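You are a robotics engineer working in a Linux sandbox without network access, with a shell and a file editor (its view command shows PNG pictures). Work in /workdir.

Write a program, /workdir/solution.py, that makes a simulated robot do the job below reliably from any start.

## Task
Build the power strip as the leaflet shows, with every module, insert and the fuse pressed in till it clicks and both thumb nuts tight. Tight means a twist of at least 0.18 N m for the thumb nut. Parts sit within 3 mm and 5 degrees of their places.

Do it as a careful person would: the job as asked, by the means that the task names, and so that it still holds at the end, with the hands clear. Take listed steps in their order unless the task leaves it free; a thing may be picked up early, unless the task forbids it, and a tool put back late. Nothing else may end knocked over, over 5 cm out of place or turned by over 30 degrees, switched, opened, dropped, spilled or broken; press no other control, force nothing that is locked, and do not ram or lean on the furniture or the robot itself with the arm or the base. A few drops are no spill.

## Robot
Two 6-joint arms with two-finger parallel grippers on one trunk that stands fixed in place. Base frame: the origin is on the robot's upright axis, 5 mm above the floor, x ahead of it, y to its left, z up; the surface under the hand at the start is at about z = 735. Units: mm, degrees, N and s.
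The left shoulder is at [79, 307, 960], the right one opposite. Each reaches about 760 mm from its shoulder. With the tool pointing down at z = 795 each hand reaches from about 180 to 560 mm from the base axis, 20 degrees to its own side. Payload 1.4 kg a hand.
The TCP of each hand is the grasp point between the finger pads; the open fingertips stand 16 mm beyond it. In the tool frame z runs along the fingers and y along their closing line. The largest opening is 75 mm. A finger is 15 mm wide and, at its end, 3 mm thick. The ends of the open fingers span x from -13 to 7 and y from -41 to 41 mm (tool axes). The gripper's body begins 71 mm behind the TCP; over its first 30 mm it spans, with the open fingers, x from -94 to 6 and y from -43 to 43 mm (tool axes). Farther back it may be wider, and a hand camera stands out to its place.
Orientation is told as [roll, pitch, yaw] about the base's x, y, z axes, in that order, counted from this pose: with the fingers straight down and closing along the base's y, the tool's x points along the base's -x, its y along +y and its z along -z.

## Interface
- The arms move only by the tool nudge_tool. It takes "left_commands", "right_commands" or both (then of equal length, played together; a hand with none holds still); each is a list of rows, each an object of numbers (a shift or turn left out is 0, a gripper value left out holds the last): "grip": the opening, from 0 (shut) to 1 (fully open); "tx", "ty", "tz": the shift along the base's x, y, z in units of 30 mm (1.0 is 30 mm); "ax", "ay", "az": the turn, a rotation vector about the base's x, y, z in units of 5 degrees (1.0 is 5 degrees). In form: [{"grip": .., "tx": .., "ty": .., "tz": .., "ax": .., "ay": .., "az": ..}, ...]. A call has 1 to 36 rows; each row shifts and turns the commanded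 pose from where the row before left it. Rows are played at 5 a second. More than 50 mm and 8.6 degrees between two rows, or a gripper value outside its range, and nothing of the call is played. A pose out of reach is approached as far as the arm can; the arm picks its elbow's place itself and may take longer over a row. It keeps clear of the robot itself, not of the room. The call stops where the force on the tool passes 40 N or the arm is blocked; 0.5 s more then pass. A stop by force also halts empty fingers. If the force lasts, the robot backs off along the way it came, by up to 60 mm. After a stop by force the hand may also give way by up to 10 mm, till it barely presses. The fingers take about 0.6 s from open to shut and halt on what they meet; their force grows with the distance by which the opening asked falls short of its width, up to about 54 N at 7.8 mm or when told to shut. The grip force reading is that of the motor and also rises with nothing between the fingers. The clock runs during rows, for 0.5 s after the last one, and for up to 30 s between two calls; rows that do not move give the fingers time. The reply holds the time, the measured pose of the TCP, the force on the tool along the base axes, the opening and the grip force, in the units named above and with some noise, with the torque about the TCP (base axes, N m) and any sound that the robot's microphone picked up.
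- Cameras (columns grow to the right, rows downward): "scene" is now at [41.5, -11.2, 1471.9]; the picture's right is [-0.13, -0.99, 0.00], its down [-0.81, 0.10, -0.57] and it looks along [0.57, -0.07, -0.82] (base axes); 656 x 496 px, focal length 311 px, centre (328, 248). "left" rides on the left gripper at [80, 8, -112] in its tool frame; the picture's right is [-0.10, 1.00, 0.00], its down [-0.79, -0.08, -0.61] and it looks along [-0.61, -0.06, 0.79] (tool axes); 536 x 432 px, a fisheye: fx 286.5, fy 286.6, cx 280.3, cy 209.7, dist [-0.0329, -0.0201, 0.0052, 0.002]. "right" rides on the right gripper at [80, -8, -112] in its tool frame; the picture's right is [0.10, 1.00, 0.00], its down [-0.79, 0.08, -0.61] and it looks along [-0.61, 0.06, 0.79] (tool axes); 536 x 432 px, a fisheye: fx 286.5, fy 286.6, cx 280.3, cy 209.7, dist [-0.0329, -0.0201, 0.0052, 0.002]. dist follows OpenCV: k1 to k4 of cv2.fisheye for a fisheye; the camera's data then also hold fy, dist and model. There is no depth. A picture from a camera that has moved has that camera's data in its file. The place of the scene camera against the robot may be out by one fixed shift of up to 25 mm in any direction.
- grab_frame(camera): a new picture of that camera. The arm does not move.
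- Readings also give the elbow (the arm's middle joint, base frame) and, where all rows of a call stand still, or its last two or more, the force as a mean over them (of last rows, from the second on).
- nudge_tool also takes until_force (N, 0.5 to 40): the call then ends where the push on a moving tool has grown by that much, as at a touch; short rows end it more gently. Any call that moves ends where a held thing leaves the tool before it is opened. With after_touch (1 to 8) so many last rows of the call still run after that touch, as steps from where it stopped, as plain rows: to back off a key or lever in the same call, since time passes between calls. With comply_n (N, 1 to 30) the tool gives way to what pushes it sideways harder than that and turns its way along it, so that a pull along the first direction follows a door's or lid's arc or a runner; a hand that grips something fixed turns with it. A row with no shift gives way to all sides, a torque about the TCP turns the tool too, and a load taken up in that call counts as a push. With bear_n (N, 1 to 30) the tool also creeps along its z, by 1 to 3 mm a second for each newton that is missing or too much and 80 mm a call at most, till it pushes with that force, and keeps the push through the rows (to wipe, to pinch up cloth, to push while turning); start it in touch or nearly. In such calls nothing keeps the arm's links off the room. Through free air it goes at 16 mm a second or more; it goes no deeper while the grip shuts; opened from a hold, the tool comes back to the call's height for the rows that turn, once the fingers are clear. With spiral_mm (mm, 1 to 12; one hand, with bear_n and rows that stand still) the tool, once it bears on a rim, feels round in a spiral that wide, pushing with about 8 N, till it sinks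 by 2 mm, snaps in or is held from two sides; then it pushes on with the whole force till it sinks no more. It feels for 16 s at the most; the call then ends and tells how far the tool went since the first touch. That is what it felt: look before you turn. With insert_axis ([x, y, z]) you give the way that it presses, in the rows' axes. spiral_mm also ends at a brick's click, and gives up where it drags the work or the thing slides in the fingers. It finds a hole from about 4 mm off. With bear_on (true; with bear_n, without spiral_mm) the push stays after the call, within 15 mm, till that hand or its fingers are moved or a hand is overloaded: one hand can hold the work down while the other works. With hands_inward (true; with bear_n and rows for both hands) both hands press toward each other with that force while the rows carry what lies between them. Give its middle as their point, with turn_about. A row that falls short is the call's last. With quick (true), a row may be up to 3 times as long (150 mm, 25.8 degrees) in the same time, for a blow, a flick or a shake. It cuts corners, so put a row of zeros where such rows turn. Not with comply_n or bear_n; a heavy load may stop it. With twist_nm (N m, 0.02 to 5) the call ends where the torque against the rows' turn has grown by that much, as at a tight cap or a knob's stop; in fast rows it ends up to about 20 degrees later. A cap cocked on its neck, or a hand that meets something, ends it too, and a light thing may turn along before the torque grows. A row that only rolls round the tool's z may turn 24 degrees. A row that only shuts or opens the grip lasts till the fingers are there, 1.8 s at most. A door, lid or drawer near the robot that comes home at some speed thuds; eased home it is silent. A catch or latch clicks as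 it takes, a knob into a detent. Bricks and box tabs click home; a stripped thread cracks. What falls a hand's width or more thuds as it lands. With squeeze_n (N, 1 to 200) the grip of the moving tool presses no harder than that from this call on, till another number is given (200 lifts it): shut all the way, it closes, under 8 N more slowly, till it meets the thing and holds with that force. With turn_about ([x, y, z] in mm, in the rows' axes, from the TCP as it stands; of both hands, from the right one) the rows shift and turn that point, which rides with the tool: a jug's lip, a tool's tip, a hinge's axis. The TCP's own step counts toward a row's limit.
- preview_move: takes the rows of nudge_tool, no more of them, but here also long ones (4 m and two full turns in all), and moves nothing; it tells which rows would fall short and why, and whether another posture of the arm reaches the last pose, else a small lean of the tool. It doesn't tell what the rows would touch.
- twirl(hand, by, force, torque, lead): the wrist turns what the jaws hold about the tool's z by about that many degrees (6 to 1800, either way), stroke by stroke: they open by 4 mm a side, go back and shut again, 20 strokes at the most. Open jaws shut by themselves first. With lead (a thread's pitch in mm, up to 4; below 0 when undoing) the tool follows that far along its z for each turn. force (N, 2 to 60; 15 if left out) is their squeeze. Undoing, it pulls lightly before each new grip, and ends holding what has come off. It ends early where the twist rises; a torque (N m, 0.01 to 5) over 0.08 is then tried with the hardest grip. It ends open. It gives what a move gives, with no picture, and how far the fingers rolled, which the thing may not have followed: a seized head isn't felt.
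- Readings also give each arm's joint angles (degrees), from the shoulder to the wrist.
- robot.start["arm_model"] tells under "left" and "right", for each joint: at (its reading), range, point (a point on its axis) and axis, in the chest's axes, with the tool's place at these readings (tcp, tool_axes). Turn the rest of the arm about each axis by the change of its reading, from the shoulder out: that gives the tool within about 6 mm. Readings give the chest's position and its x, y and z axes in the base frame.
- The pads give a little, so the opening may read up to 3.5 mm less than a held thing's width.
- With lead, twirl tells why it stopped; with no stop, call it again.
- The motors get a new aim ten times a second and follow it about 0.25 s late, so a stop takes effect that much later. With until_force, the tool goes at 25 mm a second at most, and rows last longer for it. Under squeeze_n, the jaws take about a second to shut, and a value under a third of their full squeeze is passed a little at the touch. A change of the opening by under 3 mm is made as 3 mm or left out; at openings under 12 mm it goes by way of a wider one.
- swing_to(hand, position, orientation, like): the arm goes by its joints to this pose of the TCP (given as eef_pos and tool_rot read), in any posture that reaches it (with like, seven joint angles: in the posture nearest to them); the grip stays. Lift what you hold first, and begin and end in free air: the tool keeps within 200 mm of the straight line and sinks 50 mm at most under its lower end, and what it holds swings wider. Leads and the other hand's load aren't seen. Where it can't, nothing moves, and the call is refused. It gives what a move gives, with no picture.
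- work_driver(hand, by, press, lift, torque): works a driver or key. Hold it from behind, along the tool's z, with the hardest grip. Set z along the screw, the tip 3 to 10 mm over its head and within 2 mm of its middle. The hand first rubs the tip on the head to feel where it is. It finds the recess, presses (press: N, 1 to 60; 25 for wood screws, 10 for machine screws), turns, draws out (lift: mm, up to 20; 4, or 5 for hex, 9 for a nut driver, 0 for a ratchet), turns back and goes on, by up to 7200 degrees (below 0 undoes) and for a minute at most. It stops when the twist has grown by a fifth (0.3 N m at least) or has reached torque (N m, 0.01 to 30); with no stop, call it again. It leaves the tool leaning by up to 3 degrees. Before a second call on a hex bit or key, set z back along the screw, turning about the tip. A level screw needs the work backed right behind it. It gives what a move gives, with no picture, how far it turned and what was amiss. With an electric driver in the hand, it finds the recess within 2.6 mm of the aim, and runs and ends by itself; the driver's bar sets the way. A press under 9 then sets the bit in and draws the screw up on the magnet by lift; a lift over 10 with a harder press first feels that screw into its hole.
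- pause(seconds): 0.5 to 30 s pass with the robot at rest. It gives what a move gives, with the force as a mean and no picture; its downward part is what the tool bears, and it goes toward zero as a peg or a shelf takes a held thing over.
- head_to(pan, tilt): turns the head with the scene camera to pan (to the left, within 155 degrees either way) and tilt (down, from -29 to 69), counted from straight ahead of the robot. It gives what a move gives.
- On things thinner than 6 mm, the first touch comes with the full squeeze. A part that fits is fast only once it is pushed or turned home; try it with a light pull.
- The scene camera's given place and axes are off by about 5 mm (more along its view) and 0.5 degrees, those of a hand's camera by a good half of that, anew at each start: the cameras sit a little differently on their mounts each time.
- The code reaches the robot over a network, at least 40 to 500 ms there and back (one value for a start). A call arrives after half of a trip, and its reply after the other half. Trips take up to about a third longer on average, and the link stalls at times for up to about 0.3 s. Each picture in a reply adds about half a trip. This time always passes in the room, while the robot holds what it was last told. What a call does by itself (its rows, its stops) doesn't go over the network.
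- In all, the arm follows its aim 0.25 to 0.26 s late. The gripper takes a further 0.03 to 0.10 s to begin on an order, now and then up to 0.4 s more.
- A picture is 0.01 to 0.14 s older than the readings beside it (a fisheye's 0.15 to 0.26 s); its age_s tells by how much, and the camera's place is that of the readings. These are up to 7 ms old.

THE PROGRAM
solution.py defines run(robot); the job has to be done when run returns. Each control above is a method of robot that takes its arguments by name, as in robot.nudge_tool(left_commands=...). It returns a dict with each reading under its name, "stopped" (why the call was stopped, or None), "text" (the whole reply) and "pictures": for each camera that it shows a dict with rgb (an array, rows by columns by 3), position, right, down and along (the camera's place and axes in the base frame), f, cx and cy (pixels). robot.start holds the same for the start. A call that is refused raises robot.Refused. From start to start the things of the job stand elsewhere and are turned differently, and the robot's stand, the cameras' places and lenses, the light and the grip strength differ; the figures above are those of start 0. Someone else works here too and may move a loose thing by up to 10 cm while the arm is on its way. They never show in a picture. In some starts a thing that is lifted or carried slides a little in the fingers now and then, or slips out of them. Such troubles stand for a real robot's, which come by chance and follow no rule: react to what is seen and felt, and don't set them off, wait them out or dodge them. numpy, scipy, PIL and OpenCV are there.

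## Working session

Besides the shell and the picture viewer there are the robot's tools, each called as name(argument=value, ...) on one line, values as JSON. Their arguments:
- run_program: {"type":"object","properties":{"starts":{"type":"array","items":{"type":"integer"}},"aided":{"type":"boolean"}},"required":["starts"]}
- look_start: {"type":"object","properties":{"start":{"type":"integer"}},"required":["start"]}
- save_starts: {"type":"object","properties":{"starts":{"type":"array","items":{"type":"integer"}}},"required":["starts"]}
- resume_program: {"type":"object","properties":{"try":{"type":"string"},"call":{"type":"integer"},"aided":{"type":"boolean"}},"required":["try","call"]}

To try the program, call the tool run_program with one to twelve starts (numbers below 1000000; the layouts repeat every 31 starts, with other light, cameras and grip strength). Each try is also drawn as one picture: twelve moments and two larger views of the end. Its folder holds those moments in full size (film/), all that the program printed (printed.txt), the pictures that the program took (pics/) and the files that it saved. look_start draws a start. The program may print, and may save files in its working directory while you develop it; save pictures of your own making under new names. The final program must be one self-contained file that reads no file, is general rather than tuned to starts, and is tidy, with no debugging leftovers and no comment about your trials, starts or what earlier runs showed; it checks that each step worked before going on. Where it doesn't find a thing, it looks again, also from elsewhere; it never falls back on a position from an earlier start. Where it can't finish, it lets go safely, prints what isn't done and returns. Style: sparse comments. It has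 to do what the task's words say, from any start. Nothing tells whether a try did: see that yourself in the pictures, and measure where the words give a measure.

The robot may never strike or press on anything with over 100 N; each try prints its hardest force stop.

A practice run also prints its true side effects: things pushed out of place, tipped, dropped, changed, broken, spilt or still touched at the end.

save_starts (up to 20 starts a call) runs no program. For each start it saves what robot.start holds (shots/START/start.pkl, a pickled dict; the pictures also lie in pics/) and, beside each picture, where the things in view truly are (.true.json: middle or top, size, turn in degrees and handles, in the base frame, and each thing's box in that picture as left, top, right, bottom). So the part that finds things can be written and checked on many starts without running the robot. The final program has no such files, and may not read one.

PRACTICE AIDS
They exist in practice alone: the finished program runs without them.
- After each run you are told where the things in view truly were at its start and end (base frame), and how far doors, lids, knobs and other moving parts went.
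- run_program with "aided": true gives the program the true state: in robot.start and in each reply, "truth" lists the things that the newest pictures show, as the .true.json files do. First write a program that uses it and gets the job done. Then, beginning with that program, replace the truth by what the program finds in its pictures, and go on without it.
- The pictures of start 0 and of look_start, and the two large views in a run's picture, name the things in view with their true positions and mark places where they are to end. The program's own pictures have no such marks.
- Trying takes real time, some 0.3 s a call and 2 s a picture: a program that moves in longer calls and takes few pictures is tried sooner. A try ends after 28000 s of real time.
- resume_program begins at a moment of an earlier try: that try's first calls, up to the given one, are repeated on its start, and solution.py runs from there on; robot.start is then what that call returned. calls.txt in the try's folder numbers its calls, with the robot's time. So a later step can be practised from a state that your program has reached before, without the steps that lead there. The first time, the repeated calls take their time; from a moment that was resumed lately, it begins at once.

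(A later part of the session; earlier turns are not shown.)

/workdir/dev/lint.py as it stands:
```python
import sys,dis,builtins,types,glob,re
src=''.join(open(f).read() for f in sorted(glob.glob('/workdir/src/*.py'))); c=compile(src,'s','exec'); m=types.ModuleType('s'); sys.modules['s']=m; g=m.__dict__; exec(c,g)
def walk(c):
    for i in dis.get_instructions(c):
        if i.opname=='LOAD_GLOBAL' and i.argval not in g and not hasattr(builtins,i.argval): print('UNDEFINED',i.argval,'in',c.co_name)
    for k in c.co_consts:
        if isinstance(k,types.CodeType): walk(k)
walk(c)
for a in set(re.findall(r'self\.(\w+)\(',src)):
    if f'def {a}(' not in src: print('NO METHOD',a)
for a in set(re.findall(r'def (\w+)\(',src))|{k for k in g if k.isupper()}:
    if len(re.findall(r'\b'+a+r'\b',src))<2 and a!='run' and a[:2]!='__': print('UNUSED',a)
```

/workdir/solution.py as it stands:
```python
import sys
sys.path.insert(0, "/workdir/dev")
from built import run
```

```bash
cd /workdir && ls && ls dev && wc -l src/*.py && cat dev/go.sh dev/build.sh dev/sum.sh
```

```text
dev
pics
runs
shots
solution.py
src
start0
__pycache__
bi.py
bu.py
build.sh
built.py
cc.py
ch.py
ch2.py
cm.py
dr.py
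drop.py
e5.py
e6.py
ed.py
ekf3.py
gm.py
go.sh
harness.py
idm.py
idn.py
ld.py
ld2.py
lg.py
lib.py
lint.py
mont.py
mv.py
nls.py
nls2.py
obs2.pkl
obs2b.pkl
obs5.pkl
ov.py
pfit.py
pk.py
pl1.py
pl2.py
pr.py
pv.py
px.py
rm.py
sh.py
shp.py
sum.sh
sv.py
sv1.py
tc.py
truth.py
w96.py
    86 src/a_geom.py
   144 src/b_shapes.py
   122 src/c_parts.py
   235 src/d_vision.py
   142 src/e_arm.py
   244 src/f_belief.py
   179 src/g_find.py
   228 src/h_plan.py
   147 src/i_rig.py
   178 src/j_scout.py
   508 src/k_job.py
  2213 total
#!/bin/bash
# go.sh STATE|- UPTO : builds the traced job (STATE like 034_start2/c120)
cd /workdir; st=None; [ "$1" != - ] && st="'$1'"
echo "def run(robot): whole(robot,$st,$2)" > /tmp/go.py; dev/build.sh dev/harness.py /tmp/go.py
#!/bin/bash
# build.sh            : src/*.py -> solution.py
# build.sh dev files  : src/*.py + files -> dev/built.py, solution.py imports it (so that states can be pickled)
cd /workdir
if [ $# -eq 0 ]; then cat src/*.py > solution.py; python3 -c "import solution" && wc -l solution.py; rm -rf __pycache__
else cat src/*.py $@ > dev/built.py; printf 'import sys\nsys.path.insert(0, "/workdir/dev")\nfrom built import run\n' > solution.py; (cd dev; python3 -c "import built"); fi
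python3 /workdir/dev/lint.py
#!/bin/bash
for d in /workdir/runs/$1_*; do echo "$(basename $d) snaps $(grep -c "'snap'" $d/log.txt) wring $(grep -c 'wring.*True' $d/log.txt) troubles $(grep -c TROUBLE $d/log.txt) $(grep ^END $d/log.txt)"; done
```

```bash
cd /workdir && cat src/h_plan.py src/i_rig.py
```

```text
# ---------------------------------------------------------------- planning of grasps and regrasps

HOVER = 45.0        # height from which a hand looks and comes straight down
SPARE = 16.0        # by how much the open fingers are wider than what they take
BITE = 4.5          # how far the fingertips reach past the point that they hold
MOST_FORCE = 28.0
GRIP_HEIGHT = {"end block": 22, "blue insert": 21, "yellow insert": 21, "fuse": 26.5, "nut": 9.5, "cover": 10}


def grasps(kind, scale):
    """Tool poses in the part's frame, with the width between the fingers and a cost for holding it badly."""
    size, height = extent(kind) * scale, GRIP_HEIGHT.get(kind, 28.3) * scale
    pads, tips = [(0, 16 - BITE, 0), (3.5, 12.5, 0.6), (-2.5, 12.5, 0.6)], [(5, 14, 1.5), (-4, 14, 1.5)]
    if size[1] > 30:
        pads, tips = pads[:1], [(0, 22, 1.5), (7, 24, 3), (-6, 24, 3)]
    ways = [(shift(0, 0, height), size[1], 0, pads), (shift(0, 0, size[2] / 2) @ turn(0, 90), size[2], 2, pads + tips)]
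    if kind == "cover":
        ways = [(shift(x, 0, height), size[1], 0, [*pads, (0, 15, 1)]) for x in np.linspace(-1, 1, 5) * (STUD_X * scale - 76)]
    elif kind not in ROUND:
        ways.append((shift(0, 0, height) @ turn(2, 90), size[0], 0.5, pads))
        ways += [(shift(0, 0, height - 4) @ turn(2, 90 * i), size[1 - i], 0.5, tips) for i in (0, 1)]
    found = [(frame @ turn(2, flip) @ turn(1, tilt) @ DOWN @ shift(-x, 0, -z), width, cost + extra)
             for frame, width, cost, spots in ways for x, z, extra in spots for flip in (0, 180) for tilt in range(-180, 180, 6)]
    holds, widths, costs = (np.array(column) for column in zip(*found))
    blind = (kind == "cover") & (holds[:, 0, 3] * holds[:, 1, 1] > -55)     # the camera has neither end near it
    return holds, widths, costs + 6 * blind


def hand_points():
    """Points on the hand's skin for shut fingers; for each, which way it moves as they open."""
    points = []
    for z in (16, 13, 9, 5, 0, -5, -11, -18, -26, -34, -42, -50, -63):
        back, thick = np.interp(z, (-50, -33, 16), (-94, -54, -6)), np.interp(z, (-50, -9, 16), (30, 7, 2.5))
        for side in (-1, 1):
            points += [(x, side * (thick + SPARE / 2), z, side) for x in np.linspace(back, 7, 3 + int((7 - back) / 25))]
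            points += [(x, side * y, z, side) for x in (back, 7) for y in (0, thick / 2 + SPARE / 4)]
    points += [(x, y, -63, 0) for x in (-94, -60, -26, 7) for y in (-40, -13, 13, 40)]
    points += [(x, y, z, 0) for x, z in ((86, -106), (99, -120), (86, -134), (45, -118)) for y in (-20, 20)]
    points += [(-44 + r * np.cos(a), r * np.sin(a), z, 0) for r, z in ((45, -90), (32, -125), (50, -166), (45, -210))
               for a in np.arange(8) * np.pi / 4]
    return np.array(points)


HAND = hand_points()


def skin(tools, widths):
    points = HAND[:, :3] @ tools[:, :3, :3].transpose(0, 2, 1) + tools[:, None, :3, 3]
    return points + (np.reshape(widths, (-1, 1)) / 2 * HAND[:, 3])[..., None] * tools[:, None, :3, 1]


def off_trunk(points):
    """How far a set of points keeps off the beam and the arms' bases."""
    x, y, z = np.moveaxis(points, -1, 0)
    beam, base = norm(np.maximum([x - 150, np.abs(y) - 408], 0), axis=0), np.hypot(x - 60, np.abs(y) - 300) - 63
    return np.minimum(np.maximum(beam, z - 895), np.maximum(base, z - 1050)).min(-1)


class Relief:
    """The heights of all that stands on the table, swollen by several margins."""
    CORNER, CELLS, CELL, MARGINS = np.array([-100, -900]), (550, 900), 2.0, (1, 4, 8, 14)
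    BARE, VOID, CLUTTER = -99, -20, 48

    def __init__(self, table, ground, lumps):
        """The ground holds heights on the grid. Each lump is a set of points whose hull reaches down to the table."""
        warp = np.c_[np.eye(2) * CELL, (GRID[0, 0, :2] - self.CORNER)[::-1]] / self.CELL
        ground = cv2.warpAffine(ground, warp, self.CELLS[::-1], flags=cv2.INTER_NEAREST, borderValue=self.VOID)
        self.table, heights = table, np.zeros(self.CELLS, np.float32)
        beam = np.array([(x, y, 890) for x in (-100, 146) for y in (-405, 405)])
        bases = [shoulder(side) + 60 * turn(2, np.arange(0, 360, 30))[:, :3, 0] + 90 * UP for side in (-1, 1)]
        for lump in sorted([beam, *bases, *lumps], key=lambda points: points[:, 2].max()):
            hull = cv2.convexHull(((lump[:, :2] - self.CORNER) / self.CELL * 16)[:, ::-1].astype(np.int32))
            cv2.fillConvexPoly(heights, hull, float(lump[:, 2].max()), shift=4)
        heights = np.maximum(heights, ground + np.float32(table))
        discs = [cv2.getStructuringElement(cv2.MORPH_ELLIPSE, (int(m / self.CELL) * 2 + 1,) * 2) for m in self.MARGINS]
        self.maps = np.stack([cv2.dilate(heights, disc) + m for disc, m in zip(discs, self.MARGINS)], -1)
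        self.room = cv2.distanceTransform((heights < table + self.BARE + 1).astype(np.uint8), cv2.DIST_L2, 5) * self.CELL

    def cell(self, points):
        index = np.clip(np.round((points[..., :2] - self.CORNER) / self.CELL).astype(int), 0, np.array(self.CELLS) - 1)
        return index[..., 0], index[..., 1]

    def clearance(self, tools, points):
        """How high a set of points that rides with the tool stays over everything, at each tool pose."""
        points = points @ tools[:, :3, :3].transpose(0, 2, 1) + tools[:, None, :3, 3]
        return (points[..., 2] - np.maximum(self.maps[self.cell(points)][..., -1], self.table + 30)).min(1)

    def crowding(self, tools, widths):
        """A cost for how near the hand comes to things at each tool pose; infinite where it would touch."""
        points = skin(tools, widths)
        broken, tip = (points[..., 2:] < self.maps[self.cell(points)]).sum(-1), HAND[:, 2] > -30
        over = points[..., 2] - self.table
        cost = np.array([0, 0.05, 0.3, 1.2, np.inf])[broken[:, tip].max(1)]
        cost += np.array([0, 0.7, 3, np.inf, np.inf])[broken[:, ~tip].max(1)]
        return cost + pinch(over[:, tip].min(1), 1.2, 3) / 3 + pinch(over[:, ~tip].min(1), 5, 15)


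def alike(tools, tool):
    """Which of some tool poses are turned much as another."""
    return np.einsum("...ab,ab->...", tools[..., :3, :3], tool[:3, :3]) > 2.97


def pinch(room, least, ample):
    """A cost that grows as some room shrinks from ample to the least that will do."""
    return np.where(room < least, np.inf, 3 * np.clip((ample - room) / (ample - least), 0, 1) ** 2)


def swung(channel, stud, pull):
    """The channel's pose when the stud at this x has been pulled so far towards the robot, about the other stud."""
    spin = np.degrees(pull / 2 / stud) * -np.sign(channel[0, 1])
    return channel @ shift(-stud, 0, 0) @ turn(2, spin) @ shift(stud, 0, 0)


@dataclass
class Move:
    arm: Arm
    grasp: np.ndarray    # the tool's pose in the part's frame
    width: float
    skew: float
    target: np.ndarray   # where the part goes
    final: bool
    cost: float


class Planner:
    def __init__(self, belief, arms, relief):
        self.belief, self.arms, self.relief = belief, arms, relief

    def effort(self, arm, tools, widths, force=0.0):
        """A cost for working at each tool pose, coming from above and pressing down; infinite where it can't be."""
        q, above = (inverse(arm.side, raised(tools, height)) for height in (0, HOVER))
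        lean = np.degrees(np.arccos(np.clip(-tools[:, 2, 2], -1, 1)))
        cost = (lean / 45) ** 2 + (q[:, 4] / 70) ** 2 + (q[:, 5] / 200) ** 2 + pinch(q[:, 2], 0, 70)
        cost += pinch(room_of(q), 1, 12) / 2 + pinch(room_of(above), -1, 4) / 3
        for i in np.array_split(np.flatnonzero(cost < np.inf), 1 + len(cost) // 2000):
            cost[i] += self.relief.crowding(tools[i], np.broadcast_to(widths, len(cost))[i])
            i = i[cost[i] < np.inf]
            read = self.belief.readings(arm, q[i], rounds=2)
            cost[i] += pinch(room_of(read), 2.5, 12) / 2 + pinch(room_of(read + above[i] - q[i]), -2, 4) / 3
            cost[i] += pinch(off_trunk(skin(frames(arm.side, read)[-1], np.broadcast_to(widths, len(cost))[i])), 13, 25)
            if force:   # fitting a part wants a steep view and an arm that isn't stretched
                cost[i] += pinch(room_of(read + strain(arm.side, q[i], 12 * UP, -force * UP)), -1, 4)
                cost[i] += pinch(-tools[i, 2, :3] @ unit([-0.56, 0, 1]), -0.1, 0.95) * 1.5 + pinch(read[:, 2], 24, 55)
                cost[i] *= 1.4
        return cost

    def chart(self, poses, holds, widths, force=0.0):
        """The effort for each pose of a part, each arm and each grasp."""
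        costs = np.full((len(poses), len(self.arms), len(holds)), np.inf, np.float32)
        ups = np.array(poses)[:, 2, :3]
        slopes = np.abs(ups @ holds[:, :3, 1].T)
        i, j = np.nonzero((slopes < 0.6) & (ups @ holds[:, :3, 2].T < -0.42))
        for k, arm in enumerate(self.arms):
            costs[i, k, j] = self.effort(arm, np.array(poses)[i] @ holds[j], widths[j], force) + pinch(-slopes[i, j], -0.6, -0.1) * 3
        return costs

    def first_move(self, part, goals, force, banned):
        """The first of the moves that best take a part to a goal, by way of free spots if need be.

        Each goal is a pose with a cost."""
        kind, scale, pose = part.kind, self.belief.scale, self.belief.pose(part)
        holds, widths, flaws = grasps(kind, scale)
        targets = np.concatenate([goal @ twins(kind) for goal, _ in goals])
        to_go, finals = np.repeat([cost for _, cost in goals], len(twins(kind))), len(targets)
        places, toll = self.chart(targets, holds, widths, force), flaws + 5
        if places.min() == np.inf:
            raise Trouble(f"no hand can bring the {kind} to its place")

        def best(skew=0):
            """With a skew the fingers close askew, which only does for moving the part as it lies."""
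            askew = moved(pose, np.r_[0, 0, 0, skew * UP], middle_of(kind, scale, pose))
            spins = inv(pose) @ askew @ twins(kind)[:None if kind in ROUND else 1]
            picks = self.chart(pose @ spins, holds, widths + abs(skew) / 3)
            for arm, tool in banned:
                picks[:, self.arms.index(arm)] += 8 * alike(pose @ spins[:, None] @ holds, tool)
            barred = (np.arange(len(targets)) < finals) | (targets[:, 2, 2] - pose[2, 2] > 0.5)
            onward = places + np.where(barred & bool(skew), np.inf, to_go)[:, None, None]
            total = picks + toll + onward.min(0) + abs(skew) / 2
            spin, arm, hold = np.unravel_index(total.argmin(), total.shape)
            target = onward[:, arm, hold].argmin()
            return Move(self.arms[arm], spins[spin] @ holds[hold], widths[hold] + abs(skew) / 3, abs(skew),
                        targets[target] @ inv(spins[spin]), target < finals, total.min())

        moves = [best()]
        if moves[0].cost > 11:
            lean = angle(pose[2, :3], UP)
            ways = [rest for rest in rests(kind, scale) if lean > 135 or min(angle(rest[2, :3], up) for up in (UP, pose[2, :3])) < 45]
            stages, risk = self.stages(kind, ways)
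            staged = self.chart(stages, holds, widths)
            targets, places, to_go = np.r_[targets, stages], np.r_[places, staged], np.r_[to_go, np.full(len(stages), np.inf)]
            for _ in range(4):
                left = (staged + toll + (places + to_go[:, None, None]).min(0)).min((1, 2)).reshape(-1, len(YAWS))
                free = (kind in ROUND) & (np.abs(stages[::len(YAWS), 2, 2:3]) > 0.9)
                to_go[finals:] = np.where(free, left.min(1, keepdims=True), left).ravel() + risk
            moves = [best(skew) for skew in (0, -12, 12, -24, 24)[:1 if kind == "cover" else None]]
        return min(moves, key=lambda move: move.cost)

    def best_pull(self, channel):
        """Which stud to pull towards the robot, and how far, so that the bays come into easy reach where there is room."""
        scale, pulls = self.belief.scale, np.r_[0, 20:91:10]
        holds, widths, flaws = grasps("charger", scale)
        bays = shift(np.outer(np.linspace(-STUD_X, STUD_X, 8), [scale, 0, 0]) + FLOOR * UP)
        sides = np.array([(x * scale, y * scale, 0) for x in range(-184, 185, 4) for y in (-38, 38)])
        options = []
        for stud in (-STUD_X * scale, STUD_X * scale):
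            poses = [swung(channel, stud, pull) for pull in pulls]
            efforts = [self.chart(pose @ bays, holds[flaws == 0], widths[flaws == 0], MOST_FORCE).min((1, 2)) for pose in poses]
            room = np.array([self.relief.room[self.relief.cell(apply(pose, sides))] for pose in poses])
            crowding = np.minimum(pinch(np.minimum.accumulate(room), 5, 28), 15)
            costs = np.clip(efforts, 1.5, 50).sum(1) + 2 * (crowding - crowding[0]).max(1) + pulls / 50 + 4 * (pulls > 0)
            options.append((costs.min(), stud, pulls[costs.argmin()]))
        return min(options)[1:]

    def stages(self, kind, ways):
        """Poses in which a part can be left at some well spread free spots, and a cost for each."""
        places = np.array(list(itertools.product(range(200, 640, 10), range(-450, 450, 10))), float)
        merit = 3 * np.minimum(self.relief.room[self.relief.cell(places)], 60) - 0.1 * norm(places - [380, 0], axis=1)
        spots, apart = [], np.full(len(places), 150.0)
        for _ in range(12):
            spots.append(places[(merit + apart).argmax()])
            apart = np.minimum(apart, norm(places - spots[-1], axis=1))
        stages = np.concatenate([shift(*spot, self.belief.table) @ YAWS @ rest for rest in ways for spot in spots])
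        length, width, height = extent(kind) * self.belief.scale
        spine = np.array([(x, 0, height / 2, 1) for x in np.linspace(-1, 1, 9) * (length - width) / 2])
        room = self.relief.room[self.relief.cell(spine @ stages.transpose(0, 2, 1))].min(1) - np.hypot(width, height) / 2
        return stages, pinch(room, 6, 45) + (kind == "fuse") * stages[:, 2, 2] * 4


# ---------------------------------------------------------------- moving and looking

RUN_UP = np.array([0.3, 0.5, 0.6, 0.7, 0.45, 0.45])    # degrees that each joint has to slide to arrive exactly
SIGHT = unit([-0.3, 0, 1])  # where a hand's camera sees best, in the tool frame


class Rig:
    """Moves the hands and what they hold to true poses, and keeps the belief up to date."""

    def __init__(self, robot):
        self.robot, self.arms = robot, [Arm(robot, name) for name in ("left", "right")]
        self.belief, self.channel = Belief(robot.start, self.arms), Part("channel")
        self.ground, self.parked = np.full(GRID.shape[:2], Relief.CLUTTER, np.float32), set()
        self.traces = {}        # where a lost part of each kind was last
        self.fallen = set()     # the kinds of which a part has slipped from the fingers
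        self.banned = []        # the grasps already tried in this step

    def tool(self, arm):
        return self.belief.tool(arm)[0]

    def listen(self):
        for arm in self.arms:
            arm.clicked = False

    def clicked(self):
        return any(arm.clicked for arm in self.arms)

    def load(self, arm):
        return next((part for part in self.belief.parts if part.carrier is arm), None)

    def relief(self, *without):
        lumps = []
        for part in self.belief.parts:
            body = self.belief.body(part)
            if part.kind == "leaflet":
                lumps += [apply(body.pose, [(x, y + up, z) for x in (-215, 215) for up, z in ((0, 5), (40, -40))])
                          for y in range(0, 320, 15)]
            elif part not in without and part.carrier not in self.arms:
                lumps += [apply(body.pose, solid.corners * body.scale) for solid in body.solids]
        return Relief(self.belief.table, self.ground, lumps)

    def bulk(self, arm, gap=OPEN):
        """Points on a hand and its load, in the tool frame."""
        points, load = HAND[:, :3] + np.outer(HAND[:, 3], [0, gap / 2, 0]), self.load(arm)
        if load:
            lattice = [np.linspace(lo, hi, 2 + int((hi - lo) / 25)) for lo, hi in zip(*self.belief.body(load).bounds())]
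            points = np.r_[points, apply(load.local, list(itertools.product(*lattice)))]
        return points

    def park(self, arm):
        if arm not in self.parked:
            self.cross(arm, inverse(arm.side, shift(250, 480 * arm.side, 980) @ turn(2, 40 * arm.side) @ DOWN))
            arm.reset_aim()
            self.parked.add(arm)

    def travel(self, arm, tool, **options):
        self.park(self.arms[arm is self.arms[0]])
        self.parked.discard(arm)
        arm.bias = 0
        self.cross(arm, self.belief.joints(arm, tool), **options)

    def cross(self, arm, goal, **options):
        """Takes the joints to a goal in three legs: up, across and down, as high as it takes to clear everything."""
        relief, bulk = self.relief(), self.bulk(arm, max(arm.gap, options.get("gap", 0)))

        def stations(q):
            rises = [inverse(arm.side, raised(frames(arm.side, q)[-1], height)) for height in (0, 30, 60, 100, 150)]
            lifts = [q + lift * np.array([0, -1, fold, 0, 0, 0]) for lift in (8, 16, 26, 40) for fold in (0, 0.6)]
            return np.clip(rises + lifts, LOWEST, HIGHEST)

        def rows(a, b):
            return np.abs((b - a) / [5, 5, 5, 7, 7, 7]).max()

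        def danger(a, b, wanted):
            path = np.linspace(a, b, 2 + int(2 * rows(a, b)))
            tools = frames(arm.side, path + self.belief.error(arm, path)[0])[-1]
            lack = np.clip(wanted - relief.clearance(tools, bulk), 0, wanted + 25) / 10
            return (lack ** 3).mean() * rows(a, b)

        start, goal = arm.q, np.clip(goal, LOWEST, HIGHEST)
        ups, downs = ([(rows(end, q) + danger(end, q, 0), q) for q in stations(end)] for end in (start, goal))
        best = np.inf, None
        for cost, a, b in sorted(((up + down + rows(a, b), a, b) for up, a in ups for down, b in downs), key=lambda way: way[0]):
            if cost < best[0]:
                best = min(best, (cost + danger(a, b, 20), (start, a, b, goal)), key=lambda way: way[0])
        legs = [np.linspace(a, b, 1 + int(rows(a, b) + 0.99))[:-1] for a, b in zip(best[1], best[1][1:])]
        arm.follow(np.concatenate([[start], np.concatenate(legs)[1:], [goal]]), **options)

    def glide(self, arm, tool, stride=8, **options):
        """Goes straight to a true tool pose."""
        here = self.tool(arm)
        arm.follow(np.array([self.belief.joints(arm, pose) for pose in (here, *line(here, tool, stride))]), **options)

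    def run_up(self, arm, tools):
        """Aims that lead along true tool poses, after three that set all the joints sliding, which makes them exact."""
        first, next_ = (self.belief.joints(arm, tool) for tool in tools[:5:4])
        run, lag = np.copysign([RUN_UP, drag(arm.side, first)], next_ - first)
        path = np.array([self.belief.joints(arm, tool, lag) for tool in tools]) + arm.bias
        return np.r_[path[0] + [-run - lag, -run - lag, lag - run], path + lag]

    def correct(self, arm, tool):
        """Learns to aim better from how the tool has missed a pose."""
        miss = self.belief.joints(arm, tool) - self.belief.joints(arm, self.tool(arm))
        arm.bias = arm.bias + miss * (0.35 if np.any(arm.bias) else 0.7)

    def settle(self, arm, tool, tolerances, frame, tries, back=UP):
        """Comes down onto a pose, again till a frame on the tool is within these tolerances."""
        for _ in range(tries):
            if (np.abs(offset(self.tool(arm) @ frame, tool @ frame)) < tolerances).all():
                break
            arm.play(self.run_up(arm, shift(np.outer(range(16, -1, -4), back)) @ tool))
            self.correct(arm, tool)

    def bear(self, arm, tools, point, forces):
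        """Aims at one true tool pose after the other while it pushes at a point of the tool."""
        aims = [arm.aim]
        for tool, force in zip(tools, np.broadcast_to(forces, (len(tools), 3))):
            ahead = strain(arm.side, inverse(arm.side, tool), point, force)
            ahead += np.clip(3 * ahead, *np.outer([-1, 1], drag(arm.side, arm.q)))
            aim = self.belief.joints(arm, tool, ahead) + ahead
            aims += list(np.linspace(aims[-1], aim, 3 + int(np.abs((aim - aims[-1]) / [1.5, 1.5, 1.5, 9, 9, 1.5]).max()))[1:])
        arm.play(aims[1:])

    def picture(self, arm=None):
        camera = arm.name if arm else "scene"
        view = View(self.robot.grab_frame(camera=camera)["pictures"][camera], arm)
        if arm:
            self.belief.age(arm)
        return view

    def viewpoint(self, arm, points, distance, tried=(), directions=(-UP,)):
        """A tool pose that views some points along one of these directions, unlike those already tried; and its cost."""
        tools = np.array([turn(2, yaw) @ turn(1, tilt) @ turn(0, roll) @ DOWN for yaw in range(-180, 180, 15)
                          for tilt in range(-60, 41, 10) for roll in (-20, 0, 20)])
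        middle = np.mean(points, axis=0)
        tools = shift(middle) @ tools @ shift(-self.belief.mounts[arm][:3, 3] - distance * SIGHT)
        q, rays = inverse(arm.side, tools), (points - middle) @ tools[:, :3, :3] + distance * SIGHT
        hidden = (np.abs(rays[..., :2] / rays[..., 2:] + [0.28, 0]) > [0.3, 0.75]).any(-1).mean(1)
        cost = 8 * (1 - (tools[:, :3, :3] @ SIGHT @ np.transpose(directions)).max(1)) + 3 * hidden
        cost += (np.abs(q - arm.q).max(1) + np.abs(q[:, 4:]).sum(1)) / 300
        cost += pinch(np.minimum(room_of(q), room_of(self.belief.readings(arm, q))), 1, 6)
        cost += pinch(q[:, 2], 0, 90) + pinch(self.relief().clearance(tools, self.bulk(arm)), 5, 30)
        for other in tried:
            cost += 2 * np.exp(np.einsum("iab,ab->i", tools[:, :3, :3], other[:3, :3]) - 3) ** 3
        return tools[cost.argmin()], cost.min()
```

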